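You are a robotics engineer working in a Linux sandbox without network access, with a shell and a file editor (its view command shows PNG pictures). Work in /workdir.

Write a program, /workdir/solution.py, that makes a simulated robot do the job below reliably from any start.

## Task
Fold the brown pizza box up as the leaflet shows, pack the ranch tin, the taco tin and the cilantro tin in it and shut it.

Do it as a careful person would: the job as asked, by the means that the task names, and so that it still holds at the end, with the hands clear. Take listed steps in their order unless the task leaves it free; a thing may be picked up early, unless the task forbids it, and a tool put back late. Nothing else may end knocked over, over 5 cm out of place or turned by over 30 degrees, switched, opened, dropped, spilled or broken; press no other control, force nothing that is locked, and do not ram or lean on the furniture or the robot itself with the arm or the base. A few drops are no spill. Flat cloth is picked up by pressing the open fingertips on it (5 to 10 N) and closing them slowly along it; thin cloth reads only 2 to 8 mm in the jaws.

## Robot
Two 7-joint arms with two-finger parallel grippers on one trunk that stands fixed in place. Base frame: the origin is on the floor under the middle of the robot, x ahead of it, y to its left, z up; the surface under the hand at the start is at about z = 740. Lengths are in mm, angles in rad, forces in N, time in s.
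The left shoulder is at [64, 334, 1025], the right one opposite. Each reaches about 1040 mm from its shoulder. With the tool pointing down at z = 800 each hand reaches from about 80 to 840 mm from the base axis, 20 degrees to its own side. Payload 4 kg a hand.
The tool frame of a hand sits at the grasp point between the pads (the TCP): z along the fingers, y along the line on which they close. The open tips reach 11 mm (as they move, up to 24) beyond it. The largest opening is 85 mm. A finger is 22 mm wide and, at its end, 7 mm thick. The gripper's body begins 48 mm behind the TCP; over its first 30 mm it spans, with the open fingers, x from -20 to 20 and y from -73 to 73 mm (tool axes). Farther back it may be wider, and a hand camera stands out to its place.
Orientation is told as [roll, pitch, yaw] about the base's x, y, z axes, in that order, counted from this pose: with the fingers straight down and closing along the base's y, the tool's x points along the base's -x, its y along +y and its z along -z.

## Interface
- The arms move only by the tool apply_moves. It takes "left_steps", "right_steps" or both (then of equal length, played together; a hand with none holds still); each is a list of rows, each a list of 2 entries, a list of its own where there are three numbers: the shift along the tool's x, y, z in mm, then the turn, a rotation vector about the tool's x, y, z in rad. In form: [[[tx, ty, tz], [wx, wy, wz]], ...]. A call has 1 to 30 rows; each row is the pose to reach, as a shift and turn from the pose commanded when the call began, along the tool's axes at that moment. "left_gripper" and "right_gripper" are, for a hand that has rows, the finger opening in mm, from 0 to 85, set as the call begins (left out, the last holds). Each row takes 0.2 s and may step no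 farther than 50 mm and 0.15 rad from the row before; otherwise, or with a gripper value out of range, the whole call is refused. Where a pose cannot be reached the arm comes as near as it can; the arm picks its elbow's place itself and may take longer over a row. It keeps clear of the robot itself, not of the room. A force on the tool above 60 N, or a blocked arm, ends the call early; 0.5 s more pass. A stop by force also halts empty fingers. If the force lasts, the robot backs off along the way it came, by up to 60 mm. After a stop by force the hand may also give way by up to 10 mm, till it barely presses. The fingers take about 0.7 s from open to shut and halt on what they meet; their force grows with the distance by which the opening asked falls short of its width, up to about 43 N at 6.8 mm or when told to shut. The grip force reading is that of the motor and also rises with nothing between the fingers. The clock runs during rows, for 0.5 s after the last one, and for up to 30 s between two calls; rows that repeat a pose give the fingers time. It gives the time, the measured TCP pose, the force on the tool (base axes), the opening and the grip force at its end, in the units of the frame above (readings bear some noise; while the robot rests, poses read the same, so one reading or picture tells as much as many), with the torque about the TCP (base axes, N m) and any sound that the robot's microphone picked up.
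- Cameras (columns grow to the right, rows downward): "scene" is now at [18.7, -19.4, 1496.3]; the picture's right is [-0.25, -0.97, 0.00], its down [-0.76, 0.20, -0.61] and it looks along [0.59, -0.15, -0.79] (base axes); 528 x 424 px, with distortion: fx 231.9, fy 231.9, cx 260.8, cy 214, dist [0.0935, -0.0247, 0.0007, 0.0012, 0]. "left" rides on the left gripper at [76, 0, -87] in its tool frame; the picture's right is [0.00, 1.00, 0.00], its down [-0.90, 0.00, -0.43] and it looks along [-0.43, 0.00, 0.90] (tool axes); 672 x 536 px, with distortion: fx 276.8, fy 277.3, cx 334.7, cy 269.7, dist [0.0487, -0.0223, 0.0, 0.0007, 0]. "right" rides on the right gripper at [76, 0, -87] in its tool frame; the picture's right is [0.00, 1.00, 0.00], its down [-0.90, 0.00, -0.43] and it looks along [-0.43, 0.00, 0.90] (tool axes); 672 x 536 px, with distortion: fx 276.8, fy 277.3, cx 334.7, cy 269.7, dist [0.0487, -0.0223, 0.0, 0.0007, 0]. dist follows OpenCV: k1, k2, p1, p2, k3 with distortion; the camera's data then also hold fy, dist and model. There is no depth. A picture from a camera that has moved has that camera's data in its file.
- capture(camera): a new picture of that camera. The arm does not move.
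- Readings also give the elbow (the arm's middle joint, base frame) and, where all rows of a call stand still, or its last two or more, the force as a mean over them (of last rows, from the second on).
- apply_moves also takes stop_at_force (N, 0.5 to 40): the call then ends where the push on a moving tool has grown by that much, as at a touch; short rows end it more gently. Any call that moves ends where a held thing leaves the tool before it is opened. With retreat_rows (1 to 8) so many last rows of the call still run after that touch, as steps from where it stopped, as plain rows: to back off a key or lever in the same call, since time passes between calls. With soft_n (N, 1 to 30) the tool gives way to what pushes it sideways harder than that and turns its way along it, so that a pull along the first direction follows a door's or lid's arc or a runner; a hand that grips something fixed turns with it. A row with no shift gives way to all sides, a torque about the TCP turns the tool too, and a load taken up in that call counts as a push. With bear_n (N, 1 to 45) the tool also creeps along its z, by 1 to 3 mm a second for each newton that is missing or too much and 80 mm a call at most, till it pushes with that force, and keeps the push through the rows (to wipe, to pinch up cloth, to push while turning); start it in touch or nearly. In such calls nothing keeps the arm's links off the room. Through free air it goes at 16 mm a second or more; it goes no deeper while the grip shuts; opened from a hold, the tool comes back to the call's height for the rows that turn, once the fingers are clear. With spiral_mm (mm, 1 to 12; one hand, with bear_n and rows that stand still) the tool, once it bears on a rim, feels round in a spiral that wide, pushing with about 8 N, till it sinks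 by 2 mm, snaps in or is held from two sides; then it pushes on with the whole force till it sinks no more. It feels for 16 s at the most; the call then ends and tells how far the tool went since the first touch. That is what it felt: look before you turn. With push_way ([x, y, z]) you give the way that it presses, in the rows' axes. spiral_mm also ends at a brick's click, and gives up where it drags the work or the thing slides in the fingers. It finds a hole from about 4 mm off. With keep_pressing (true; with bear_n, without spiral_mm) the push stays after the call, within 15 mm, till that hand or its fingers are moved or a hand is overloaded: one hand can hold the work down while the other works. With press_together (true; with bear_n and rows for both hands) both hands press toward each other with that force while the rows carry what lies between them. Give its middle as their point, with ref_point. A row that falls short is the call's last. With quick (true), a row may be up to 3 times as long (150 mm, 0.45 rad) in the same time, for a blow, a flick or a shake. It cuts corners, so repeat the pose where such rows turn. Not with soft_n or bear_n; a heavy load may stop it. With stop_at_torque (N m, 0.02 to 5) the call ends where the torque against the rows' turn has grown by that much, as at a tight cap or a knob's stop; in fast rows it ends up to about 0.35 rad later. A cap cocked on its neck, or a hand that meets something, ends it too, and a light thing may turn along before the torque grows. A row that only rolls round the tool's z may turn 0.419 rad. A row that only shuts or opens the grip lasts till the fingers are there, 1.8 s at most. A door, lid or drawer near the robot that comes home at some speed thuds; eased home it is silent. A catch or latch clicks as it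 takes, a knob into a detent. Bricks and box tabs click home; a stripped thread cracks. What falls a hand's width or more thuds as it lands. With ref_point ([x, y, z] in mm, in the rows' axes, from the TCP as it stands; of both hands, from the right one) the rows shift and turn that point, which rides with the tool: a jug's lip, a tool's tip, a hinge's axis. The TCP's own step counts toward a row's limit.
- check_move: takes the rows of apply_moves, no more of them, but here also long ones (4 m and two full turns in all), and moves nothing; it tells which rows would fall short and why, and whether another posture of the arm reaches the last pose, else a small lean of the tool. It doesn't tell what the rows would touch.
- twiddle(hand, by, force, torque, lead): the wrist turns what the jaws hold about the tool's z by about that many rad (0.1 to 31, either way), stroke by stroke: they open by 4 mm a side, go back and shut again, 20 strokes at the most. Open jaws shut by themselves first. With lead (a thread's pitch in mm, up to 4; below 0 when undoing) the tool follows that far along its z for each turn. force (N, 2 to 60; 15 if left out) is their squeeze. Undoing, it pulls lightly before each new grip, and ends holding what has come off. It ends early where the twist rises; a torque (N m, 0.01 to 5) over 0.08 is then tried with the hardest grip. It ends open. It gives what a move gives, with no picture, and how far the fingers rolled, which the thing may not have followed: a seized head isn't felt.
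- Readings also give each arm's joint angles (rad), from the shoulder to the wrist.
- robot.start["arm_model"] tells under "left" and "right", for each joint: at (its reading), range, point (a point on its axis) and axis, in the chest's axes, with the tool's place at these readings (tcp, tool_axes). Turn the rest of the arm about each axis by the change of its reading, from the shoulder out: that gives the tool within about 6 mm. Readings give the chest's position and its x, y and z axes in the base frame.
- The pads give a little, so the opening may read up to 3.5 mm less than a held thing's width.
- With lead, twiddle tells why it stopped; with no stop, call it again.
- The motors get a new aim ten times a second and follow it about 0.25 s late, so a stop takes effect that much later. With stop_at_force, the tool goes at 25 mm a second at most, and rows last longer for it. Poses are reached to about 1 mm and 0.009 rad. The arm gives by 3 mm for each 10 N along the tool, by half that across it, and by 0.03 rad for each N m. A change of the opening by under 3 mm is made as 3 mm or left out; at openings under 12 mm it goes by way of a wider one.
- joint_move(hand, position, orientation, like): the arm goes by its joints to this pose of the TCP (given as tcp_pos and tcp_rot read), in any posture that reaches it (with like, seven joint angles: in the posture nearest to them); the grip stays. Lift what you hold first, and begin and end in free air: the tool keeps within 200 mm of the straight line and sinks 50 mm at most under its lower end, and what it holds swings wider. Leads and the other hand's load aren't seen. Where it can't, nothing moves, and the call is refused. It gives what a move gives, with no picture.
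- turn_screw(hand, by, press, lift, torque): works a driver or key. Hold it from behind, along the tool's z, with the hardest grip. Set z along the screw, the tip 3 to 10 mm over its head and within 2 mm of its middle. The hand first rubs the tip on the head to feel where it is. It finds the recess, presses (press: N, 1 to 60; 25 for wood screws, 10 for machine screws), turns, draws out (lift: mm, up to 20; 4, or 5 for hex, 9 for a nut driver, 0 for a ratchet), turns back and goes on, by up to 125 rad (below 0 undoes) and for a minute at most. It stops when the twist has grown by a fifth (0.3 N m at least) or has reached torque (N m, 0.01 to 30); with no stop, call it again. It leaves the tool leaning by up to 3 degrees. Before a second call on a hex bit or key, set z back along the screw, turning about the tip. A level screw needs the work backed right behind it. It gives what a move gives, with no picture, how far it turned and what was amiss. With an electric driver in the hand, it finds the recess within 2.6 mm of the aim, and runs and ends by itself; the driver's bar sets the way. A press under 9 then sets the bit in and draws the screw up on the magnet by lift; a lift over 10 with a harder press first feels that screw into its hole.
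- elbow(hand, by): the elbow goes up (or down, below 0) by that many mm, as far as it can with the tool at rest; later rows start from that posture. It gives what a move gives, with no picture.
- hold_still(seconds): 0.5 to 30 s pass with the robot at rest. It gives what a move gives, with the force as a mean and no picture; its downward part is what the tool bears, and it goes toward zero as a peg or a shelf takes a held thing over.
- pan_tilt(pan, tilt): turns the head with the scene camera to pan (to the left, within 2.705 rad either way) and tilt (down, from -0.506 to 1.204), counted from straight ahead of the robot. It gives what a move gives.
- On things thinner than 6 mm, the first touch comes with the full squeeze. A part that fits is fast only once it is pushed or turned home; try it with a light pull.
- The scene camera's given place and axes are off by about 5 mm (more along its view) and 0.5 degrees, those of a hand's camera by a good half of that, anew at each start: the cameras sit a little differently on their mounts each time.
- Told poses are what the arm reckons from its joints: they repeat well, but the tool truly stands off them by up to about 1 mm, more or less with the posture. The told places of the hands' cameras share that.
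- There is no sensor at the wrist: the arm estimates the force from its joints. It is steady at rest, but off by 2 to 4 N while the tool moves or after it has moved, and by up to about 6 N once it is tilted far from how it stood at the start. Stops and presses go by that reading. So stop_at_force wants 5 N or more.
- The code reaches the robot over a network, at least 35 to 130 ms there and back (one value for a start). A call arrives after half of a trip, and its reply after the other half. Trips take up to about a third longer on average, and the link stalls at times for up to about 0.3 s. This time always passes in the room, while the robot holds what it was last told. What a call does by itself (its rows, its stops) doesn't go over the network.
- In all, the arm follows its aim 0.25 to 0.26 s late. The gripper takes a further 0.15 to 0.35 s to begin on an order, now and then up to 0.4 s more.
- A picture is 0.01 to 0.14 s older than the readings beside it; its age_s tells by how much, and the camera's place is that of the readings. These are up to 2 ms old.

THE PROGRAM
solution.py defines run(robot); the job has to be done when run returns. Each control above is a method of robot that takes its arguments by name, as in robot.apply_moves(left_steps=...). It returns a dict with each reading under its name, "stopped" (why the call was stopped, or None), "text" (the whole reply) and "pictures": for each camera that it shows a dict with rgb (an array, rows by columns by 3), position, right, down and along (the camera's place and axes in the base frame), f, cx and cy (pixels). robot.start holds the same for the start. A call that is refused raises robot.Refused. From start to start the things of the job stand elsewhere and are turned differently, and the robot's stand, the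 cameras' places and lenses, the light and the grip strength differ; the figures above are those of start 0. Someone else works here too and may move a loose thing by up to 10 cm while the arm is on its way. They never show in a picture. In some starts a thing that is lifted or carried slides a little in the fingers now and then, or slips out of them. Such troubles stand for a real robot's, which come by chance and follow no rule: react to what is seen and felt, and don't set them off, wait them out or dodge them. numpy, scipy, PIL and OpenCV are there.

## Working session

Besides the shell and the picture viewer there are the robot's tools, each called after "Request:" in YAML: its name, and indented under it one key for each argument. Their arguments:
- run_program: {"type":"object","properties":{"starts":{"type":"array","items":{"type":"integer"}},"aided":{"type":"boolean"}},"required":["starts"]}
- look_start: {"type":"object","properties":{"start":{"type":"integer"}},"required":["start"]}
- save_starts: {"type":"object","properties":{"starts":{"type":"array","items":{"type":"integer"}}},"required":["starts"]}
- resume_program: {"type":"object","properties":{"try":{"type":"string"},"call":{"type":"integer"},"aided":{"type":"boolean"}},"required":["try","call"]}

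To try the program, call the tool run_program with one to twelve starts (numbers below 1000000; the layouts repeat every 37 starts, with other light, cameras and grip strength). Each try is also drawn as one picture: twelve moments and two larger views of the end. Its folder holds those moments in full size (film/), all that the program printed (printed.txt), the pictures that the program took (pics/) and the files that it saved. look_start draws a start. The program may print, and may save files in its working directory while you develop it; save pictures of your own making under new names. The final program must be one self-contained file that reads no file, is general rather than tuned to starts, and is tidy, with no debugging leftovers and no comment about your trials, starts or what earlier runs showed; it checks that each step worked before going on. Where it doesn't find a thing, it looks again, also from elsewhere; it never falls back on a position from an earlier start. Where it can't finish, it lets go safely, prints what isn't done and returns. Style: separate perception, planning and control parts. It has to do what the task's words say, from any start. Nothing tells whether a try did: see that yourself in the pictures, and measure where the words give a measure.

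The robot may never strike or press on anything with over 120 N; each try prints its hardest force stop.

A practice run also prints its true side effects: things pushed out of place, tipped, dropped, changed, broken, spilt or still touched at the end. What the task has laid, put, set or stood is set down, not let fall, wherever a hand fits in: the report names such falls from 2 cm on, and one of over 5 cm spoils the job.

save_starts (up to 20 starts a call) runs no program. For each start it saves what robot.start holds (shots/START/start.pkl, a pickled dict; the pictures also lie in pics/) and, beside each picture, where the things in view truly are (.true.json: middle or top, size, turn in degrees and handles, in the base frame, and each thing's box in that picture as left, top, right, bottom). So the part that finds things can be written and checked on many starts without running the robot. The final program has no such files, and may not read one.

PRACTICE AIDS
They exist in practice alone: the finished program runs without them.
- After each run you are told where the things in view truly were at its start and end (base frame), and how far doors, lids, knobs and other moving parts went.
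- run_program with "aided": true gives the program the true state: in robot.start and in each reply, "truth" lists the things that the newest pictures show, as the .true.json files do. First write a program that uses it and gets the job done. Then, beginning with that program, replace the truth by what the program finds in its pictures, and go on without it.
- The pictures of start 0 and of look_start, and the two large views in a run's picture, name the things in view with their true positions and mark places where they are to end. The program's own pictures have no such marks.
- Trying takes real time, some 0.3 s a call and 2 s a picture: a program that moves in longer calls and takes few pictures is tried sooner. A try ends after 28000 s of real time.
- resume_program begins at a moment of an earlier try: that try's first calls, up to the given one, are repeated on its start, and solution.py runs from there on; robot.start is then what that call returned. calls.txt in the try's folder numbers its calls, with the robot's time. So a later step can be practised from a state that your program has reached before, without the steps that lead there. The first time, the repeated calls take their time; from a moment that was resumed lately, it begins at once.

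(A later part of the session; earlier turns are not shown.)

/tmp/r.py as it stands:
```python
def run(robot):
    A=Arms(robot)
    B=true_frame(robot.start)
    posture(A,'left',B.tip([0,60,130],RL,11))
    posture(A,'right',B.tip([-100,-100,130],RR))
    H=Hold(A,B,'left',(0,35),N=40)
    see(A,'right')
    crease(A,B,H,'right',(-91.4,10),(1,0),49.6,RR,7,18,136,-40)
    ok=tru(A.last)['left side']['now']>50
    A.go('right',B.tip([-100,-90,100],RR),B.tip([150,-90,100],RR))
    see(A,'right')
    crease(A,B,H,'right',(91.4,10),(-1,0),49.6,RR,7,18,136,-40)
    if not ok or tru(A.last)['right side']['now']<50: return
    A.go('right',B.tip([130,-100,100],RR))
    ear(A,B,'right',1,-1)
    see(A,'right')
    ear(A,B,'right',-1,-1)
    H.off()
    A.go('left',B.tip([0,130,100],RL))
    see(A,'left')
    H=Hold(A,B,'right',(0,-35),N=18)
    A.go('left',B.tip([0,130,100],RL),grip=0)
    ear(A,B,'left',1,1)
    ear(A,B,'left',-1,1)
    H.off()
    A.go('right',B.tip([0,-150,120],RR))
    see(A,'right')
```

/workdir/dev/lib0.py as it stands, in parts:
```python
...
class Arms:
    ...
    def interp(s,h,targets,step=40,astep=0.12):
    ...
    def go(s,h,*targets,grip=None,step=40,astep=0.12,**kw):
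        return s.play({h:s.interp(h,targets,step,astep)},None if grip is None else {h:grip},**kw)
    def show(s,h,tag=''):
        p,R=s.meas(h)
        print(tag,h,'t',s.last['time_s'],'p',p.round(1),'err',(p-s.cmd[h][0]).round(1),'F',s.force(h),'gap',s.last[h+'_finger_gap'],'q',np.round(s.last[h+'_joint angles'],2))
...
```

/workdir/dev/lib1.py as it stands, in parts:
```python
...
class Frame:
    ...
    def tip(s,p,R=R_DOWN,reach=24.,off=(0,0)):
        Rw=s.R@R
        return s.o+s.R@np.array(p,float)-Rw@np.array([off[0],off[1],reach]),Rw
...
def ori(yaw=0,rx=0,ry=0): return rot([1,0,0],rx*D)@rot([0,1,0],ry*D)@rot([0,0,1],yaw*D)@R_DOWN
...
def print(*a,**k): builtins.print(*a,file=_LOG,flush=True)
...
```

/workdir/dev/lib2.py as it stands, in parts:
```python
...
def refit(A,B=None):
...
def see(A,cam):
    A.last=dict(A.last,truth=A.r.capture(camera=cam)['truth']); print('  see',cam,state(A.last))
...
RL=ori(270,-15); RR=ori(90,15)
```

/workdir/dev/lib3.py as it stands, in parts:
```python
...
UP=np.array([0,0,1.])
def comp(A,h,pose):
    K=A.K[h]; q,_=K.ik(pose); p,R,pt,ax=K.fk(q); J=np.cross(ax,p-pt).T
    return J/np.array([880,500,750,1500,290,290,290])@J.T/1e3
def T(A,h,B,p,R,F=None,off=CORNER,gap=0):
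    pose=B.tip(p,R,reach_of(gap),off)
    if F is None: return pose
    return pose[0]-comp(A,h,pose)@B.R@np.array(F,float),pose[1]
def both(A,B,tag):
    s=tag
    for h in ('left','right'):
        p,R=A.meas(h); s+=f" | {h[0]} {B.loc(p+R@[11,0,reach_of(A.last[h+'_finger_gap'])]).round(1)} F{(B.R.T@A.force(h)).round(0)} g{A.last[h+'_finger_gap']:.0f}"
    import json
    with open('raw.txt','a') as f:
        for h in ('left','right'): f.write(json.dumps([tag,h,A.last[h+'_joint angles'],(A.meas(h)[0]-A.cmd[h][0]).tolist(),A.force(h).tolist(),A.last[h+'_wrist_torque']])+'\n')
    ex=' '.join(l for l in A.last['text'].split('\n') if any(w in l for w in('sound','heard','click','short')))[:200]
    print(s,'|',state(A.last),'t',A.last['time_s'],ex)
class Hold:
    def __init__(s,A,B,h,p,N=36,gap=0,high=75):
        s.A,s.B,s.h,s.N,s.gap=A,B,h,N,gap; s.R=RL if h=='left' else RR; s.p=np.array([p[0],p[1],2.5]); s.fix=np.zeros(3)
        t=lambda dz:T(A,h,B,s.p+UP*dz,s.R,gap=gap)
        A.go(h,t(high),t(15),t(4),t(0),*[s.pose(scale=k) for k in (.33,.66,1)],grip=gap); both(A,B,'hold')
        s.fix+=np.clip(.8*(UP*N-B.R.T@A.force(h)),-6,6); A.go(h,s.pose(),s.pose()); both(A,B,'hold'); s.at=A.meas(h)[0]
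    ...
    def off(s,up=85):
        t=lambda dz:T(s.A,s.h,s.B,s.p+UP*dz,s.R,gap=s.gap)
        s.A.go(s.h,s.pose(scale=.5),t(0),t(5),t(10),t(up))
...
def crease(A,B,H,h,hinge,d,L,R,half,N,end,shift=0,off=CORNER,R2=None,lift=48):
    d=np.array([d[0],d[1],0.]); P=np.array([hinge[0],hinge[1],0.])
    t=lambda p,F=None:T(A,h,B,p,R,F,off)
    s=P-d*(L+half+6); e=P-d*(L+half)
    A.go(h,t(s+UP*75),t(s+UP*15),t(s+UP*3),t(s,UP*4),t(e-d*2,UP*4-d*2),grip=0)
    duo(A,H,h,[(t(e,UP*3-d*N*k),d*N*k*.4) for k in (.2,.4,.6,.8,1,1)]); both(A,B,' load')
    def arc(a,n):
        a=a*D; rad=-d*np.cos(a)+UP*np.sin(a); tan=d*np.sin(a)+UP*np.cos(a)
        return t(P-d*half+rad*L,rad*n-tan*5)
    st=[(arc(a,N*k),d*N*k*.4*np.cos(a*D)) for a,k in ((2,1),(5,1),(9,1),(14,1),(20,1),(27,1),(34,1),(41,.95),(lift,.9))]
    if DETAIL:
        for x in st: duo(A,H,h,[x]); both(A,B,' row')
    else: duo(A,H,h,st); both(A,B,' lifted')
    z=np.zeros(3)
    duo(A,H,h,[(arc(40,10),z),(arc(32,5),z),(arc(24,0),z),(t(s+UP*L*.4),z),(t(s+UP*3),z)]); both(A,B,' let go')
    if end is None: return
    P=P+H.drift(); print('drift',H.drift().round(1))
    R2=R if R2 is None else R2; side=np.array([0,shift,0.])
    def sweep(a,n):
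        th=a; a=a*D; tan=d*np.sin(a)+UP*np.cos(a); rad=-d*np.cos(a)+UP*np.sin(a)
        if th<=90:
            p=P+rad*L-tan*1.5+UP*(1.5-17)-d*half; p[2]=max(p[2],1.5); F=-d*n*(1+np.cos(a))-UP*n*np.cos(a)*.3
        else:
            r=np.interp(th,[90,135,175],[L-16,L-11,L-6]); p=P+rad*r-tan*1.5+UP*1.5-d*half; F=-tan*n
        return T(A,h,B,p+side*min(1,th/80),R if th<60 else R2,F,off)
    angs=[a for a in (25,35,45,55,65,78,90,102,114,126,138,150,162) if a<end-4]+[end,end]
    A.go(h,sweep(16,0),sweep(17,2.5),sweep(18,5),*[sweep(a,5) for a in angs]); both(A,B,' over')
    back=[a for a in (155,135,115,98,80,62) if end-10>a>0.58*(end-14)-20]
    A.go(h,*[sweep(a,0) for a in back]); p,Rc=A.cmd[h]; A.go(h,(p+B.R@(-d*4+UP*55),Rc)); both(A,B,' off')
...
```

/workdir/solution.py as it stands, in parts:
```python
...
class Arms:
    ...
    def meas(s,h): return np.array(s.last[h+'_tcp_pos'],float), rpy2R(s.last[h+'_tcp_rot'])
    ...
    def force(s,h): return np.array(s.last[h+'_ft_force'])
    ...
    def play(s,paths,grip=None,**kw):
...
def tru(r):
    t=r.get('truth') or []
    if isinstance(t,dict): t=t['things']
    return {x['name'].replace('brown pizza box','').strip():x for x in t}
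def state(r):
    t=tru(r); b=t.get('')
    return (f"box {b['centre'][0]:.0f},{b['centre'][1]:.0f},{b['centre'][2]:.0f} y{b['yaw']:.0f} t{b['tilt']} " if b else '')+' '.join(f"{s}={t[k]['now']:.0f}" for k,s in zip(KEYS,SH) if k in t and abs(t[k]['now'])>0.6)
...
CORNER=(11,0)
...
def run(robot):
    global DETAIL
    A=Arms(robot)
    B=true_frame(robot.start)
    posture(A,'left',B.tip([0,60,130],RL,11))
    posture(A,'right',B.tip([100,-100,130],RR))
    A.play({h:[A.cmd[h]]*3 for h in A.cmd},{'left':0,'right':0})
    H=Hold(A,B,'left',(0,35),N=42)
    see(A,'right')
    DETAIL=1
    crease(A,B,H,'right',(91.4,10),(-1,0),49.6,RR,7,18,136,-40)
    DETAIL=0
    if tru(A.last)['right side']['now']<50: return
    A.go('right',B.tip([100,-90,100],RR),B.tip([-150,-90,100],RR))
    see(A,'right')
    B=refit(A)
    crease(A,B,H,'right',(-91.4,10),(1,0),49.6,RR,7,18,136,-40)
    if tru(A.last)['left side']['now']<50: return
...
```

```bash
cd /workdir && python3 - <<'EOF'
s=open('dev/lib3.py').read()
s=s.replace("(25,35,45,55,65,78,90,102,114,126,138,150,162)","(23,29,36,44,53,64,77,90,102,114,126,138,150,162)").replace("UP*(1.5-17)","UP*(1.5-15)").replace("[L-16,L-11,L-6]","[L-15,L-11,L-6]")
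s=s.replace("lift=48","lift=52").replace("(41,.95),(lift,.9)","(40,1),(46,.95),(lift,.9)")
open('dev/lib3.py','w').write(s)
EOF
sed -n '/^def run/,$p' solution.py | sed 's/91.4,10)/91.4,-20)/; s/,136,-40)/,136)/; s/DETAIL=1/DETAIL=0/' > /tmp/r.py; ./mk < /tmp/r.py
```

```text
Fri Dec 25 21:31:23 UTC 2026
```

Request:
run_program:
  starts: [24]
  aided: true

```text
start 24: the program ran to its end; ended at 98 s after 40 calls; force stops 0; side effects: none; picture: runs/018_start24/film.png
truly, at the start (base frame, mm): brown pizza box middle [517.0, 32.0, 741.0], turned -2.0 degrees; ranch tin middle [513.0, -328.0, 758.0], turned -118.0 degrees; brown pizza box inside top [517.0, 33.0, 743.0], turned -2.0 degrees; taco tin middle [602.0, -349.0, 758.0], turned -111.0 degrees; cilantro tin middle [678.0, -400.0, 758.0], turned -104.0 degrees; brown pizza box left side middle [401.0, 36.0, 741.0], turned to 0.0 degrees (shut 90.0, open 0.0); brown pizza box left front ear middle [397.0, -76.0, 741.0], turned to -0.0 degrees (shut 90.0, open 0.0); brown pizza box left back ear middle [405.0, 147.0, 741.0], turned to 0.0 degrees (shut 90.0, open 0.0); brown pizza box front wall middle [513.0, -80.0, 741.0], turned to -0.0 degrees (shut 90.0, open 0.0); brown pizza box wall top middle [512.0, -107.0, 741.0], turned to -0.0 degrees (shut 90.0, open 0.0); brown pizza box inner wall middle [511.0, -135.0, 741.0], turned to 0.0 degrees (shut 90.0, open 0.0); brown pizza box back wall middle [521.0, 143.0, 741.0], turned to -0.0 degrees (shut 90.0, open 0.0); seasoning board middle [599.0, -357.0, 744.0], turned -113.0 degrees; brown pizza box right side middle [633.0, 27.0, 741.0], turned to 0.0 degrees (shut 90.0, open 0.0); brown pizza box left lid wing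 middle [419.0, 256.0, 741.0], turned to 0.0 degrees (shut 90.0, open 0.0); brown pizza box right front ear middle [629.0, -85.0, 741.0], turned to -0.0 degrees (shut 90.0, open 0.0)
truly, at the end (base frame, mm): brown pizza box middle [514.0, 32.0, 741.0], turned -3.0 degrees; ranch tin middle [513.0, -328.0, 758.0], turned -118.0 degrees; brown pizza box inside top [514.0, 34.0, 743.0], turned -3.0 degrees; taco tin middle [602.0, -349.0, 758.0], turned -111.0 degrees; cilantro tin middle [678.0, -400.0, 758.0], turned -104.0 degrees; brown pizza box left back ear middle [435.0, 122.0, 777.0], turned to 84.6 degrees (shut 90.0, open 0.0); brown pizza box back wall middle [520.0, 144.0, 742.0], turned to 0.1 degrees (shut 90.0, open 0.0); brown pizza box inner wall middle [506.0, -134.0, 742.0], turned to -0.0 degrees (shut 90.0, open 0.0); brown pizza box wall top middle [508.0, -107.0, 742.0], turned to -0.0 degrees (shut 90.0, open 0.0); brown pizza box front wall middle [509.0, -79.0, 742.0], turned to 0.1 degrees (shut 90.0, open 0.0); brown pizza box left lid wing middle [419.0, 258.0, 742.0], turned to -0.0 degrees (shut 90.0, open 0.0); brown pizza box left front ear middle [428.0, -49.0, 778.0], turned to 84.8 degrees (shut 90.0, open 0.0); brown pizza box right front ear middle [591.0, -58.0, 778.0], turned to 84.4 degrees (shut 90.0, open 0.0); brown pizza box lid middle [525.0, 249.0, 742.0], turned to -0.2 degrees (shut 90.0, open 0.0); brown pizza box left side middle [409.0, 38.0, 762.0], turned to 54.6 degrees (shut 90.0, open 0.0); brown pizza box right back ear middle [601.0, 114.0, 777.0], turned to 85.0 degrees (shut 90.0, open 0.0)
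truly, parts that move: brown pizza box left side turns from 90 (shut) to 0 (open) degrees: 0 at the start, 0 to 132.3 on the way, 54.6 at the end; brown pizza box left front ear turns from 90 (shut) to 0 (open) degrees: -0 at the start, -0 to 165.2 on the way, 84.8 at the end; brown pizza box left back ear turns from 90 (shut) to 0 (open) degrees: 0 at the start, -0.2 to 164.3 on the way, 84.6 at the end; brown pizza box front wall turns from 90 (shut) to 0 (open) degrees: -0 at the start, -0 to 0.3 on the way, 0.1 at the end; brown pizza box wall top turns from 90 (shut) to 0 (open) degrees: -0 at the start, -0 to -0 on the way, -0 at the end; brown pizza box inner wall turns from 90 (shut) to 0 (open) degrees: 0 at the start, 0 to 0 on the way, -0 at the end; brown pizza box back wall turns from 90 (shut) to 0 (open) degrees: -0 at the start, -0 to 0.3 on the way, 0.1 at the end; brown pizza box right side turns from 90 (shut) to 0 (open) degrees: 0 at the start, 0 to 134.2 on the way, 55.5 at the end
```

```bash
cd /workdir && ./L
```

```text
/workdir/runs/018_start24
 left t 12.8 p [519.6  94.6 881.1] err [0. 0. 0.] F [ 1.2 -0.3  0.5] gap 85.3 q [ 0.12  0.63 -0.33  1.62 -0.07  0.83 -1.86]
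 right t 18.4 p [613.3 -78.  893.7] err [0. 0. 0.] F [ 0.9  1.4 -0.9] gap 85.3 q [ 0.14  0.8  -0.3   1.24 -0.04  1.03 -1.94]
hold | l [-0.5 33.8  2.2] F[ 6. -6. 36.] g0 | r [  99.9 -110.9  126.9] F[ 1.  2. -0.] g0 | box 517,32,741 y-2 t0  t 22.9 
hold | l [-0.6 33.8  2.1] F[ 5. -3. 38.] g0 | r [  99.8 -110.8  127. ] F[ 1.  2. -0.] g0 | box 517,32,741 y-2 t0  t 23.8 
  see right box 517,32,741 y-2 t0 
 load | l [-0.5 33.8  2.2] F[-2. -3. 38.] g0 | r [145.5 -21.4  -0.7] F[13. -3.  8.] g0 | box 517,32,741 y-2 t0  t 27.8 
 lifted | l [-2.4 34.6  1.9] F[-1. -1. 40.] g0 | r [115.2 -19.3  23.6] F[ 1.  0. -1.] g0 | box 514,32,741 y-3 t0  t 31.1 
 let go | l [-2.3 34.6  1.9] F[ 2. -1. 41.] g0 | r [154.5 -20.8   2.2] F[-1.  1. -0.] g0 | box 514,32,741 y-3 t0  t 32.6 
drift [-1.6  0.7 -0. ]
 over | l [-2.5 34.6  1.9] F[ 2. -1. 40.] g0 | r [ 67.7 -19.4  28.3] F[0. 2. 4.] g0 | box 514,32,741 y-3 t0 Rs=134 t 36.4 
 off | l [-2.5 34.7  1.9] F[ 2. -1. 40.] g0 | r [124.9 -20.2  82.8] F[ 2.  3. -3.] g0 | box 514,32,741 y-3 t0 Rs=68 t 38.9 
  see right box 514,32,741 y-3 t0 Rs=68
 load | l [-0.2 33.8  2. ] F[ 8.  0. 41.] g0 | r [-145.4  -20.6   -0.4] F[-13.   3.   1.] g0 | box 514,32,741 y-3 t0 Rs=68 t 45.4 
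 lifted | l [-0.1 33.7  2. ] F[ 6. -1. 41.] g0 | r [-128.2  -21.7   35.8] F[-7.  2.  2.] g0 | box 514,32,741 y-3 t0 Ls=47 Rs=68 t 47.9 
 let go | l [-0.1 33.8  2. ] F[ 2.  0. 40.] g0 | r [-153.5  -21.2    1.1] F[ 0.  0. -0.] g0 | box 514,32,741 y-3 t0 Ls=19 Rs=68 t 49.6 
drift [-1.6  0.5 -0. ]
 over | l [-0.  33.8  2. ] F[ 3. -0. 40.] g0 | r [-74.4 -20.6  26.5] F[-4.  1.  0.] g0 | box 514,32,741 y-3 t0 Ls=132 Rs=68 t 53.4 
 off | l [-0.1 33.8  2. ] F[ 3. -1. 39.] g0 | r [-128.8  -19.7   83.9] F[-0.  1. -0.] g0 | box 514,32,741 y-3 t0 Ls=66 Rs=68 t 55.7 
ear -1 -1 | l [-0.1 33.8  2. ] F[ 2. -0. 40.] g0 | r [-87.5 -59.6  20.9] F[ 1.  1. -0.] g0 | box 514,32,741 y-3 t0 Ls=54 Rs=68 Lfe=165 t 61.0 
 off | l [-0.1 33.9  2. ] F[ 2.  0. 40.] g0 | r [ -72.  -133.7   86.3] F[ 2.  1. -3.] g0 | box 514,32,741 y-3 t0 Ls=54 Rs=68 Lfe=85 t 63.1 
  see right box 514,32,741 y-3 t0 Ls=54 Rs=68 Lfe=85
ear 1 -1 | l [-0.1 33.9  2. ] F[ 2. -0. 40.] g0 | r [ 88.1 -60.   21.3] F[-0.  0.  0.] g0 | box 514,32,741 y-3 t0 Ls=54 Rs=55 Lfe=85 Rfe=165 t 69.3 
 off | l [-0.1 33.9  2. ] F[ 2. -0. 40.] g0 | r [  71.3 -133.4   86.5] F[ 1.  1. -1.] g0 | box 514,32,741 y-3 t0 Ls=54 Rs=55 Lfe=85 Rfe=84 t 71.5 
  see left box 514,32,741 y-3 t0 Rs=55 Lfe=85 Rfe=84
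hold | l [ -0.6 140.   96.4] F[-0. -1.  2.] g0 | r [  0.4 -35.8   1.8] F[ 2.  3. 19.] g0 | box 514,32,741 y-3 t0 Ls=54 Rs=55 Lfe=85 Rfe=84 t 77.5 
hold | l [ -0.6 140.   96.4] F[-0. -1.  2.] g0 | r [  0.4 -35.8   1.9] F[ 1.  1. 16.] g0 | box 514,32,741 y-3 t0 Ls=54 Rs=55 Lfe=85 Rfe=84 t 78.4 
ear 1 1 | l [87.  57.7 21.7] F[-1.  0.  2.] g0 | r [  0.4 -35.8   1.9] F[ 1.  1. 16.] g0 | box 514,32,741 y-3 t0 Ls=54 Rs=56 Lfe=85 Rfe=84 Rbe=166 t 83.7 
 off | l [ 71.  132.8  86. ] F[1. 0. 1.] g0 | r [  0.4 -35.8   1.9] F[ 1.  1. 16.] g0 | box 514,32,741 y-3 t0 Ls=54 Rs=56 Lfe=85 Rfe=84 Rbe=85 t 86.0 
ear -1 1 | l [-88.9  57.4  22.6] F[ 1. -1.  1.] g0 | r [  0.4 -35.8   1.9] F[ 1.  1. 16.] g0 | box 514,32,741 y-3 t0 Ls=55 Rs=56 Lfe=85 Rfe=84 Lbe=164 Rbe=85 t 92.2 
 off | l [-73.4 132.4  86.9] F[2. 1. 0.] g0 | r [  0.4 -35.8   1.9] F[ 1.  1. 16.] g0 | box 514,32,741 y-3 t0 Ls=55 Rs=56 Lfe=85 Rfe=84 Lbe=85 Rbe=85 t 94.5 
  see right box 514,32,741 y-3 t0 Ls=55 Lfe=85 Rfe=84 Lbe=85 Rbe=85
```

```bash
cd /workdir
./mk <<'EOF'
def run(robot):
    A=Arms(robot)
    see(A,'right')
    B=refit(A); print(B.o,B.yaw/D)
    R=ori(180,0)
    A.go('right',B.tip([0,-200,120],R)); A.show('right')
    H=Hold(A,B,'left',(0,20),N=30)
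    see(A,'right')
    crease(A,B,H,'right',(0,-86.6),(0,1),104.1,R,7,12,None,off=(0,0),lift=50)
    def t(y,z,R=R): return T(A,'right',B,[0,y,z],R,off=(0,0))
    def sw(a):
        a*=D; return t(-86.6-104*np.cos(a)-1.5*np.sin(a)-7+5,max(2,104*np.sin(a)-14),ori(180,np.interp(a,[.5,1.2],[0,15])))
    A.go('right',*[sw(a) for a in range(10,71,6)]); both(A,B,'70')
    see(A,'right')
    R2=ori(180,15)
    for y,z in ((-105,89),(-92,89),(-82,88),(-72,84),(-62,76),(-54,66),(-48,55),(-48,45),(-50,35)):
        A.go('right',t(y,z,R2)); both(A,B,f'{y},{z}')
    see(A,'right')
    A.go('right',t(-50,60,R2),t(-65,85,R2),t(-100,100,R2),t(-150,110,R2),t(-170,130,R2),step=12); both(A,B,'off')
    H.off()
    see(A,'right')
EOF
```

```text
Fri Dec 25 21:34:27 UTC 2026
```

Request:
resume_program:
  try: "runs/018_start24"
  call: 39
  aided: true

```text
start 24: the program ran to its end; ended at 128 s after 24 calls; force stops 0; side effects: none; picture: runs/019_start24/film.png
truly, at the start (base frame, mm): brown pizza box middle [517.0, 32.0, 741.0], turned -2.0 degrees; ranch tin middle [513.0, -328.0, 758.0], turned -118.0 degrees; brown pizza box inside top [517.0, 33.0, 743.0], turned -2.0 degrees; taco tin middle [602.0, -349.0, 758.0], turned -111.0 degrees; cilantro tin middle [678.0, -400.0, 758.0], turned -104.0 degrees; brown pizza box left side middle [401.0, 36.0, 741.0], turned to 0.0 degrees (shut 90.0, open 0.0); brown pizza box left front ear middle [397.0, -76.0, 741.0], turned to -0.0 degrees (shut 90.0, open 0.0); brown pizza box left back ear middle [405.0, 147.0, 741.0], turned to 0.0 degrees (shut 90.0, open 0.0); brown pizza box front wall middle [513.0, -80.0, 741.0], turned to -0.0 degrees (shut 90.0, open 0.0); brown pizza box wall top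 middle [512.0, -107.0, 741.0], turned to -0.0 degrees (shut 90.0, open 0.0); brown pizza box inner wall middle [511.0, -135.0, 741.0], turned to 0.0 degrees (shut 90.0, open 0.0); brown pizza box back wall middle [521.0, 143.0, 741.0], turned to -0.0 degrees (shut 90.0, open 0.0); seasoning board middle [599.0, -357.0, 744.0], turned -113.0 degrees; brown pizza box right side middle [633.0, 27.0, 741.0], turned to 0.0 degrees (shut 90.0, open 0.0); brown pizza box left lid wing middle [419.0, 256.0, 741.0], turned to 0.0 degrees (shut 90.0, open 0.0); brown pizza box right front ear middle [629.0, -85.0, 741.0], turned to -0.0 degrees (shut 90.0, open 0.0)
truly, at the end (base frame, mm): brown pizza box middle [514.0, 33.0, 741.0], turned -3.0 degrees; ranch tin middle [513.0, -328.0, 758.0], turned -118.0 degrees; brown pizza box inside top [514.0, 34.0, 743.0], turned -3.0 degrees; taco tin middle [602.0, -349.0, 758.0], turned -111.0 degrees; cilantro tin middle [678.0, -400.0, 758.0], turned -104.0 degrees; brown pizza box right back ear middle [601.0, 114.0, 777.0], turned to 85.0 degrees (shut 90.0, open 0.0); brown pizza box left back ear middle [435.0, 122.0, 777.0], turned to 84.6 degrees (shut 90.0, open 0.0); brown pizza box right side middle [620.0, 28.0, 762.0], turned to 55.6 degrees (shut 90.0, open 0.0); brown pizza box left side middle [409.0, 38.0, 762.0], turned to 54.6 degrees (shut 90.0, open 0.0); brown pizza box back wall middle [520.0, 144.0, 742.0], turned to 0.1 degrees (shut 90.0, open 0.0); brown pizza box right front ear middle [591.0, -57.0, 778.0], turned to 84.4 degrees (shut 90.0, open 0.0); brown pizza box inner wall middle [506.0, -134.0, 743.0], turned to -0.1 degrees (shut 90.0, open 0.0); brown pizza box left front ear middle [428.0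, -49.0, 778.0], turned to 84.7 degrees (shut 90.0, open 0.0); brown pizza box wall top middle [507.0, -106.0, 742.0], turned to -0.3 degrees (shut 90.0, open 0.0); brown pizza box front wall middle [509.0, -78.0, 742.0], turned to 0.9 degrees (shut 90.0, open 0.0); brown pizza box lid middle [525.0, 250.0, 742.0], turned to -0.2 degrees (shut 90.0, open 0.0)
truly, parts that move: brown pizza box left side turns from 90 (shut) to 0 (open) degrees: 0 at the start, 0 to 132.3 on the way, 54.6 at the end; brown pizza box left front ear turns from 90 (shut) to 0 (open) degrees: -0 at the start, -0 to 165.2 on the way, 84.7 at the end; brown pizza box left back ear turns from 90 (shut) to 0 (open) degrees: 0 at the start, -0.2 to 164.3 on the way, 84.6 at the end; brown pizza box front wall turns from 90 (shut) to 0 (open) degrees: -0 at the start, -0 to 0.9 on the way, 0.9 at the end; brown pizza box wall top turns from 90 (shut) to 0 (open) degrees: -0 at the start, -0.3 to -0 on the way, -0.3 at the end; brown pizza box inner wall turns from 90 (shut) to 0 (open) degrees: 0 at the start, -0.1 to 0 on the way, -0.1 at the end; brown pizza box back wall turns from 90 (shut) to 0 (open) degrees: -0 at the start, -0 to 0.3 on the way, 0.1 at the end; brown pizza box right side turns from 90 (shut) to 0 (open) degrees: 0 at the start, 0 to 134.2 on the way, 55.6 at the end
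```

```bash
cd /workdir && ./L
```

```text
/workdir/runs/019_start24
  see right box 514,32,741 y-3 t0 Ls=55 Lfe=85 Rfe=84 Lbe=85 Rbe=85
[514.23685056  32.2941357  740.        ] -2.9675022063984002
 right t 101.1 p [ 504.6 -167.1  884.2] err [0.7 0.3 0.2] F [ 0.6  2.1 -1. ] gap 0.0 q [-0.04  0.65 -0.62  1.64  0.43  0.99 -0.77]
hold | l [ 0.  19.5  2.3] F[ 4. -3. 25.] g0 | r [  11.5 -199.9  120.2] F[ 0.  3. -0.] g0 | box 514,32,741 y-3 t0 Ls=55 Rs=56 Lfe=85 Rfe=84 Lbe=85 Rbe=85 t 103.9 
hold | l [-0.1 19.5  2.2] F[ 2. -1. 28.] g0 | r [  11.6 -199.8  120.4] F[ 0.  3. -0.] g0 | box 514,32,741 y-3 t0 Ls=55 Rs=56 Lfe=85 Rfe=84 Lbe=85 Rbe=85 t 104.8 
  see right box 514,32,741 y-3 t0 Ls=55 Rs=56 Lfe=85 Rfe=84 Lbe=85 Rbe=85
 load | l [-0.  19.6  2.2] F[ 3.  3. 27.] g0 | r [   9.9 -194.7   -0.3] F[ 1. -8. -2.] g0 | box 514,32,741 y-3 t0 Ls=55 Rs=56 Lfe=85 Rfe=84 Lbe=85 Rbe=85 t 108.6 
 lifted | l [-0.1 19.6  2.2] F[ 2.  2. 27.] g0 | r [   9.3 -153.2   79.2] F[ 1.  1. -2.] g0 | box 514,33,741 y-3 t0 Ls=55 Rs=56 Lfe=85 Rfe=84 Lbe=85 Rbe=85 fw=1 t 111.1 
 let go | l [-0.2 19.7  2.2] F[ 2. -0. 29.] g0 | r [  11.2 -204.     3. ] F[-0.  0.  0.] g0 | box 514,33,741 y-3 t0 Ls=55 Rs=56 Lfe=85 Rfe=84 Lbe=85 Rbe=85 fw=1 t 112.7 
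70 | l [-0.2 19.8  2.2] F[ 2. -0. 28.] g0 | r [  11.7 -126.    84.6] F[ 0.  1. -2.] g0 | box 514,33,741 y-3 t0 Ls=55 Rs=56 Lfe=85 Rfe=84 Lbe=85 Rbe=85 fw=1 t 115.4 
  see right box 514,33,741 y-3 t0 Ls=55 Rs=56 Lfe=85 Rfe=84 Lbe=85 Rbe=85 fw=1
-105,89 | l [-0.2 19.8  2.2] F[ 2. -0. 28.] g0 | r [  11.8 -104.7   89.4] F[ 2.  1. -0.] g0 | box 514,33,741 y-3 t0 Ls=55 Rs=56 Lfe=85 Rfe=84 Lbe=85 Rbe=85 fw=1 t 116.2 
-92,89 | l [-0.2 19.8  2.2] F[ 1. -0. 28.] g0 | r [ 11.3 -92.   88.6] F[ 2.  0. -2.] g0 | box 514,33,741 y-3 t0 Ls=55 Rs=56 Lfe=85 Rfe=84 Lbe=85 Rbe=85 fw=1 t 117.0 
-82,88 | l [-0.2 19.8  2.2] F[ 2. -0. 28.] g0 | r [ 11.9 -82.2  87.8] F[ 2.  2. -1.] g0 | box 514,33,741 y-3 t0 Ls=55 Rs=56 Lfe=85 Rfe=84 Lbe=85 Rbe=85 fw=1 t 117.7 
-72,84 | l [-0.2 19.8  2.2] F[ 2. -0. 28.] g0 | r [ 11.4 -72.4  83.8] F[ 1.  1. -1.] g0 | box 514,33,741 y-3 t0 Ls=55 Rs=56 Lfe=85 Rfe=84 Lbe=85 Rbe=85 fw=1 t 118.4 
-62,76 | l [-0.2 19.8  2.2] F[ 1.  0. 28.] g0 | r [ 11.3 -61.9  75.6] F[ 1.  1. -1.] g0 | box 514,33,741 y-3 t0 Ls=55 Rs=56 Lfe=85 Rfe=84 Lbe=85 Rbe=85 fw=1 t 119.2 
-54,66 | l [-0.2 19.8  2.2] F[ 2. -0. 28.] g0 | r [ 11.9 -54.   66.3] F[ 1.  1. -1.] g0 | box 514,33,741 y-3 t0 Ls=55 Rs=56 Lfe=85 Rfe=84 Lbe=85 Rbe=85 fw=1 t 119.9 
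-48,55 | l [-0.2 19.8  2.2] F[ 1. -0. 28.] g0 | r [ 11.1 -47.5  54.8] F[ 1.  0. -0.] g0 | box 514,33,741 y-3 t0 Ls=55 Rs=56 Lfe=85 Rfe=84 Lbe=85 Rbe=85 fw=1 t 120.8 
-48,45 | l [-0.2 19.8  2.2] F[ 2.  0. 28.] g0 | r [ 11.5 -47.4  44.7] F[ 0.  0. -0.] g0 | box 514,33,741 y-3 t0 Ls=55 Rs=56 Lfe=85 Rfe=84 Lbe=85 Rbe=85 fw=1 t 121.5 
-50,35 | l [-0.2 19.8  2.2] F[ 2. -0. 28.] g0 | r [ 11.3 -50.1  34.8] F[-1.  1. -2.] g0 | box 514,33,741 y-3 t0 Ls=55 Rs=56 Lfe=85 Rfe=84 Lbe=85 Rbe=85 fw=1 t 122.3 
  see right box 514,33,741 y-3 t0 Ls=55 Rs=56 Lfe=85 Rfe=84 Lbe=85 Rbe=85 fw=1
off | l [-0.2 19.8  2.2] F[ 1.  0. 29.] g0 | r [  11.7 -170.1  130.5] F[-2.  2. -2.] g0 | box 514,33,741 y-3 t0 Ls=55 Rs=56 Lfe=85 Rfe=84 Lbe=85 Rbe=85 fw=1 t 126.5 
  see right box 514,33,741 y-3 t0 Ls=55 Rs=56 Lfe=85 Rfe=84 Lbe=85 Rbe=85 fw=1
```

```bash
cd /workdir && cat >> dev/lib3.py <<'EOF'
def lift(A,B,h,hinge,d,L,R,half,N,off=CORNER,top=48,step=6):
    d=np.array([d[0],d[1],0.]); P=np.array([hinge[0],hinge[1],0.])
    t=lambda p,F=None:T(A,h,B,p,R,F,off)
    s=P-d*(L+half+6); e=P-d*(L+half)
    A.go(h,t(s+UP*75),t(s+UP*15),t(s+UP*3),t(s,UP*3),t(e-d*1,UP*3-d*2),grip=0); both(A,B,' down')
    dw=B.R@d; p0,Rw=A.cmd[h]
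    c=comp(A,h,(p0,Rw))@(dw*N); c-=dw*(c@dw)
    rows=[(p0+c*k,Rw) for k in (.3,.6,.9,1,1)]
    for a in np.arange(step/2,top+.1,step):
        a*=D; rows.append((p0+c+dw*L*(1-np.cos(a))+UP*(L*np.sin(a)+min(5,a*30)),Rw))
    A.play({h:rows},bear_n=N,push_way=(Rw.T@dw).tolist()); both(A,B,' lifted'); print(A.last['text'][:300].replace('\n','; '))
    A.go(h,*[A.cmd[h]]*2); both(A,B,' stay')
    p,_=A.cmd[h]
    A.go(h,(p-dw*L*.15-UP*L*.12,Rw),t(s+UP*L*.45),t(s+UP*3),step=12); both(A,B,' let go')
EOF
./mk <<'EOF'
def run(robot):
    A=Arms(robot)
    see(A,'right')
    B=refit(A); print(B.o,B.yaw/D)
    R=ori(180,0)
    A.go('right',B.tip([0,-200,120],R)); A.show('right')
    H=Hold(A,B,'left',(0,20),N=34)
    see(A,'right')
    for N in (11,15):
        lift(A,B,'right',(0,-86.6),(0,1),104.1,R,5,N,off=(0,0),step=4)
        if tru(A.last)['front wall']['now']>10: break
    else: return
    def t(y,z,R=R): return T(A,'right',B,[0,y,z],R,off=(0,0))
    def sw(a):
        a*=D; return t(-86.6-104*np.cos(a)-1.5*np.sin(a)-5+5,max(2,104*np.sin(a)-14),ori(180,np.interp(a,[.5,1.2],[0,15])))
    A.go('right',*[sw(a) for a in range(10,71,6)]); both(A,B,'70')
    see(A,'right')
    R2=ori(180,15)
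    for y,z in ((-105,89),(-92,89),(-82,88),(-72,84),(-62,76),(-54,66),(-48,55),(-48,45),(-50,35)):
        A.go('right',t(y,z,R2)); both(A,B,f'{y},{z}')
    see(A,'right')
    A.go('right',t(-50,60,R2),t(-65,85,R2),t(-100,100,R2),t(-150,110,R2),t(-170,130,R2),step=12); both(A,B,'off')
    H.off()
    see(A,'right')
EOF
python3 - <<'EOF'
s=open('/workdir/dev/lib3.py').read()
s=s.replace("""    for h in ('left','right'):
        p,R=A.meas(h); s+=""","""    for h in ('left','right'):
        p,R=A.meas(h)
        if np.abs(SEEN.get(h,0)-np.r_[p,A.force(h)/2]).max()<1.5: continue
        SEEN[h]=np.r_[p,A.force(h)/2]; s+=""")
s=s.replace("print(s,'|',state(A.last),","st=state(A.last).split(' '); new=[x for x in st if x not in SEEN.get('st',[])]; SEEN['st']=st\n    print(s,'|',*new,")
s=s.replace("DETAIL=0\n","DETAIL=0; SEEN={}\n",1)
open('/workdir/dev/lib3.py','w').write(s)
EOF
sed -n '/^def run/,$p' solution.py > /tmp/r.py; ./mk < /tmp/r.py
```

```text
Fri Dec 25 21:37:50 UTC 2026
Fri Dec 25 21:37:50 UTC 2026
```

Request:
resume_program:
  try: "runs/018_start24"
  call: 39
  aided: true

```text
start 24: the program ran to its end; ended at 139 s after 28 calls; force stops 0; side effects: none; picture: runs/020_start24/film.png
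truly, at the start (base frame, mm): brown pizza box middle [517.0, 32.0, 741.0], turned -2.0 degrees; ranch tin middle [513.0, -328.0, 758.0], turned -118.0 degrees; brown pizza box inside top [517.0, 33.0, 743.0], turned -2.0 degrees; taco tin middle [602.0, -349.0, 758.0], turned -111.0 degrees; cilantro tin middle [678.0, -400.0, 758.0], turned -104.0 degrees; brown pizza box left side middle [401.0, 36.0, 741.0], turned to 0.0 degrees (shut 90.0, open 0.0); brown pizza box left front ear middle [397.0, -76.0, 741.0], turned to -0.0 degrees (shut 90.0, open 0.0); brown pizza box left back ear middle [405.0, 147.0, 741.0], turned to 0.0 degrees (shut 90.0, open 0.0); brown pizza box front wall middle [513.0, -80.0, 741.0], turned to -0.0 degrees (shut 90.0, open 0.0); brown pizza box wall top middle [512.0, -107.0, 741.0], turned to -0.0 degrees (shut 90.0, open 0.0); brown pizza box inner wall middle [511.0, -135.0, 741.0], turned to 0.0 degrees (shut 90.0, open 0.0); brown pizza box back wall middle [521.0, 143.0, 741.0], turned to -0.0 degrees (shut 90.0, open 0.0); seasoning board middle [599.0, -357.0, 744.0], turned -113.0 degrees; brown pizza box right side middle [633.0, 27.0, 741.0], turned to 0.0 degrees (shut 90.0, open 0.0); brown pizza box left lid wing middle [419.0, 256.0, 741.0], turned to 0.0 degrees (shut 90.0, open 0.0); brown pizza box right front ear middle [629.0, -85.0, 741.0], turned to -0.0 degrees (shut 90.0, open 0.0)
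truly, at the end (base frame, mm): brown pizza box middle [514.0, 34.0, 741.0], turned -3.0 degrees; ranch tin middle [513.0, -328.0, 758.0], turned -118.0 degrees; brown pizza box inside top [514.0, 36.0, 743.0], turned -3.0 degrees; taco tin middle [602.0, -349.0, 758.0], turned -111.0 degrees; cilantro tin middle [678.0, -400.0, 758.0], turned -104.0 degrees; brown pizza box inner wall middle [509.0, -71.0, 815.0], turned to 1.5 degrees (shut 90.0, open 0.0); brown pizza box wall top middle [508.0, -75.0, 788.0], turned to 36.6 degrees (shut 90.0, open 0.0); brown pizza box right back ear middle [602.0, 116.0, 778.0], turned to 85.0 degrees (shut 90.0, open 0.0); brown pizza box left back ear middle [434.0, 124.0, 778.0], turned to 84.6 degrees (shut 90.0, open 0.0); brown pizza box right side middle [620.0, 29.0, 761.0], turned to 53.2 degrees (shut 90.0, open 0.0); brown pizza box left side middle [408.0, 40.0, 761.0], turned to 52.9 degrees (shut 90.0, open 0.0); brown pizza box front wall middle [509.0, -64.0, 763.0], turned to 61.1 degrees (shut 90.0, open 0.0); brown pizza box right front ear middle [592.0, -54.0, 779.0], turned to 87.5 degrees (shut 90.0, open 0.0); brown pizza box back wall middle [520.0, 146.0, 742.0], turned to 0.1 degrees (shut 90.0, open 0.0); brown pizza box left front ear middle [427.0, -46.0, 779.0], turned to 87.2 degrees (shut 90.0, open 0.0); brown pizza box lid middle [525.0, 251.0, 742.0], turned to -0.1 degrees (shut 90.0, open 0.0)
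truly, parts that move: brown pizza box left side turns from 90 (shut) to 0 (open) degrees: 0 at the start, 0 to 55.1 on the way, 52.9 at the end; brown pizza box left front ear turns from 90 (shut) to 0 (open) degrees: -0 at the start, -0 to 159.9 on the way, 87.2 at the end; brown pizza box left back ear turns from 90 (shut) to 0 (open) degrees: 0 at the start, 0 to 84.6 on the way, 84.6 at the end; brown pizza box front wall turns from 90 (shut) to 0 (open) degrees: -0 at the start, -0 to 115.4 on the way, 61.1 at the end; brown pizza box wall top turns from 90 (shut) to 0 (open) degrees: -0 at the start, -1.3 to 76.4 on the way, 36.6 at the end; brown pizza box inner wall turns from 90 (shut) to 0 (open) degrees: 0 at the start, -1 to 12.5 on the way, 1.5 at the end; brown pizza box back wall turns from 90 (shut) to 0 (open) degrees: -0 at the start, -0 to 0.2 on the way, 0.1 at the end; brown pizza box right side turns from 90 (shut) to 0 (open) degrees: 0 at the start, 0 to 56 on the way, 53.2 at the end
```

```bash
cd /workdir && ./L
```

```text
/workdir/runs/020_start24
  see right box 514,32,741 y-3 t0 Ls=55 Lfe=85 Rfe=84 Lbe=85 Rbe=85
[514.23685056  32.2941357  740.        ] -2.9675022063984002
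 right t 101.0 p [ 504.3 -167.2  884.3] err [0.4 0.2 0.3] F [ 0.6  2.3 -1.2] gap 0.0 q [-0.04  0.64 -0.62  1.64  0.43  0.99 -0.78]
hold | l [ 0.1 19.3  2.2] F[ 4. -5. 28.] g0 | r [  11.2 -200.1  120.2] F[ 0.  2. -1.] g0 | box 514,32,741 y-3 t0 Ls=55 Rs=56 Lfe=85 Rfe=84 Lbe=85 Rbe=85 t 103.7 
hold | l [ 0.1 19.3  2.2] F[ 3. -2. 31.] g0 | t 104.7 
  see right box 514,32,741 y-3 t0 Ls=55 Rs=56 Lfe=85 Rfe=84 Lbe=85 Rbe=85
 down | r [  10.8 -196.2   -0.4] F[ 2. -2.  1.] g0 | t 106.7 
 lifted | r [  10.3 -138.2   80.6] F[ 2.  1. -1.] g0 | 514,33,741 fw=2 top=-1 in=-1 t 110.6 
time_s: 110.6; left_tcp_pos: [514.2, 48.2, 768.4]; left_tcp_rot: [0.028, -0.274, -1.627]; left_ft_force: [1.6, -1.5, 31.4]; left_wrist_torque: [0.01, -0.22, 0.28]; left_finger_gap: 0.0; left_grasp_force: 16.5; left_joint angles: [0.236, 0.829, -0.279, 1.686, -0.082, 0.524, -1.864]; left_elbow: [362.0, 263.0
 stay | t 111.5 
 let go | r [  10.7 -201.9    2.6] F[1. 2. 0.] g0 | t 114.4 
 down | r [   9.8 -196.2   -0.6] F[ 3. -1.  2.] g0 | t 116.4 
 lifted | l [-0.6 21.4  1.9] F[ 2.  0. 32.] g0 | r [   9.8 -146.3   80.5] F[-0. -5.  2.] g0 | 514,34,741 fw=44 top=14 in=12 t 120.3 
time_s: 120.3; left_tcp_pos: [513.8, 49.6, 768.1]; left_tcp_rot: [0.028, -0.27, -1.625]; left_ft_force: [1.6, 0.2, 32.4]; left_wrist_torque: [0.17, -0.11, 0.23]; left_finger_gap: 0.0; left_grasp_force: 15.8; left_joint angles: [0.236, 0.829, -0.278, 1.686, -0.082, 0.525, -1.866]; left_elbow: [362.0, 263.0, 
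 stay | 514,35,741 fw=45 t 121.3 
 let go | r [  10.7 -199.2    2.5] F[ 1.  0. -0.] g0 | fw=18 top=2 in=1 t 123.8 
70 | r [  11.3 -122.3   83.7] F[-1. -1. -2.] g0 | fw=68 top=8 in=6 t 126.6 
  see right box 514,35,741 y-3 t0 Ls=55 Rs=56 Lfe=85 Rfe=84 Lbe=85 Rbe=85 fw=68 top=8 in=6
-105,89 | r [  11.  -103.4   89.3] F[ 0. -2. -1.] g0 | fw=79 top=7 in=5 t 127.5 
-92,89 | r [ 11.4 -90.8  88.7] F[ 2. -1. -1.] g0 | Lfe=89 Rfe=88 fw=87 t 128.2 
-82,88 | r [ 10.6 -80.6  87.9] F[ 2. -2.  0.] g0 | Lfe=97 Rfe=97 fw=93 t 128.9 
-72,84 | r [ 11.7 -70.6  84.4] F[ 2. -2.  1.] g0 | Lfe=107 Rfe=107 fw=99 t 129.7 
-62,76 | r [ 10.5 -60.4  76.6] F[ 1. -3.  3.] g0 | Lfe=117 Rfe=118 fw=104 top=12 in=8 t 130.4 
-54,66 | r [ 10.8 -52.1  68.2] F[ 2. -1.  4.] g0 | Lfe=140 Rfe=141 fw=111 top=14 in=10 t 131.2 
-48,55 | r [ 11.2 -44.1  59. ] F[ 1. -0.  8.] g0 | Ls=54 Rs=55 Lfe=152 Rfe=154 fw=115 top=26 in=12 t 131.9 
-48,45 | r [ 11.1 -41.8  51.2] F[ 0.  3. 10.] g0 | Ls=53 Rs=54 Rfe=153 top=45 t 132.7 
-50,35 | r [ 11.1 -41.3  41.3] F[1. 6. 9.] g0 | Rs=53 Lfe=160 Rfe=160 top=76 in=8 t 133.4 
  see right box 514,35,741 y-3 t0 Ls=53 Rs=53 Lfe=160 Rfe=160 Lbe=85 Rbe=85 fw=115 top=76 in=8
off | r [  10.9 -168.5  130.1] F[ 2. -0. -2.] g0 | Lfe=87 Rfe=88 fw=61 top=37 in=2 t 137.6 
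  see right box 514,34,741 y-3 t0 Ls=53 Rs=53 Lfe=87 Rfe=88 Lbe=85 Rbe=85 fw=61 top=37 in=2
```

```bash
cd /workdir && python3 - <<'EOF'
s=open('/workdir/dev/lib3.py').read()
s=s.replace("off=CORNER,top=48,step=6):","off=CORNER,top=48,step=6,gap=0):")
i=s.index("def lift(")
s=s[:i]+s[i:].replace("T(A,h,B,p,R,F,off)","T(A,h,B,p,R,F,off,gap)").replace("grip=0)","grip=gap)").replace("; print(A.last['text'][:300].replace('\\n','; '))","").replace("    A.go(h,*[A.cmd[h]]*2); both(A,B,' stay')\n","")
s+='''
def sweeper(A,B,h,hinge,d,L,R,half,off=CORNER):
    d=np.array([d[0],d[1],0.]); P=np.array([hinge[0],hinge[1],0.])
    def sweep(a,n):
        th=a; a=a*D; tan=d*np.sin(a)+UP*np.cos(a); rad=-d*np.cos(a)+UP*np.sin(a)
        if th<=90:
            p=P+rad*L-tan*1.5+UP*(1.5-14)-d*half; p[2]=max(p[2],1.5); F=-d*n*(1+np.cos(a))-UP*n*np.cos(a)*.3
        else:
            r=np.interp(th,[90,135,175],[L-14,L-11,L-8]); p=P+rad*r-tan*1.5+UP*1.5-d*half; F=-tan*n
        return T(A,h,B,p,R,F,off)
    return sweep
ANGS=(23,29,36,44,53,64,77,90,102,114,126,138,150,162)
def over(A,B,h,sw,end,dwell=0,first=True):
    A.go(h,*([sw(16,0),sw(17,2.5),sw(18,5)] if first else []),*[sw(a,5) for a in ANGS if a<end-4 and (first or a>60)],sw(end,6),sw(end,6)); both(A,B,' over')
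    if dwell: A.last=A.r.hold_still(seconds=dwell); both(A,B,f' dwell {dwell}')
    A.go(h,*[sw(a,0) for a in (155,135,115,98,80,62,52) if a<end-10]); both(A,B,' back')
'''
open('/workdir/dev/lib3.py','w').write(s)
EOF
./mk <<'EOF'
def ang(A,k): return tru(A.last).get(k,{'now':-1})['now']
def run(robot):
    A=Arms(robot)
    see(A,'right')
    B=refit(A); print(B.o,B.yaw/D)
    A.go('left',B.tip([0,290,130],RL))
    A.go('right',B.tip([0,-150,140],RR),B.tip([0,180,140],RR))
    H=Hold(A,B,'right',(0,180),N=44); A.show('right')
    A.go('left',B.tip([100,260,130],RL),grip=50)
    see(A,'left')
    for N in (9,13,18):
        print('pad',N)
        lift(A,B,'left',(87,245),(-1,0),41,ori(270,-15,6),0,N,off=(11,25),gap=50)
        if ang(A,'right lid wing')>10: break
    A.go('left',B.tip([140,245,60],RL)); A.go('left',B.tip([140,245,60],RL),B.tip([140,245,60],RL),B.tip([140,245,60],RL),grip=0)
    sw=sweeper(A,B,'left',(87,245),(-1,0),41,RL,5)
    if ang(A,'right lid wing')>10:
        A.go('left',B.tip([140,245,3],RL,24,CORNER),step=20)
        over(A,B,'left',sw,135)
        for dw in (0,3,10,25): over(A,B,'left',sw,135,dw,False)
        over(A,B,'left',sw,170,0,False)
    A.go('left',B.tip([130,260,110],RL),B.tip([-130,260,110],RL)); see(A,'left')
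    for N in (14,18,22):
        print('back',N)
        lift(A,B,'left',(-87,245),(1,0),41,RL,5,N)
        if ang(A,'left lid wing')>10: break
    sw=sweeper(A,B,'left',(-87,245),(1,0),41,RL,5)
    over(A,B,'left',sw,170,5)
    A.go('left',B.tip([-130,260,110],RL),B.tip([0,340,110],RL)); see(A,'left')
    R=ori(270,2)
    for N in (18,22,26):
        print('side',N)
        lift(A,B,'left',(0,298.5),(0,-1),40.2,R,11,N,off=(0,0))
        if ang(A,'lid flap')>10: break
    sw=sweeper(A,B,'left',(0,298.5),(0,-1),40.2,ori(270,0),11,(0,0))
    over(A,B,'left',sw,170,5)
    A.go('left',B.tip([0,340,110],RL))
    H.off()
    A.go('right',B.tip([0,150,140],RR),B.tip([0,-150,140],RR)); see(A,'left')
EOF
```

```text
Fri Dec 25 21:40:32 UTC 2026
```

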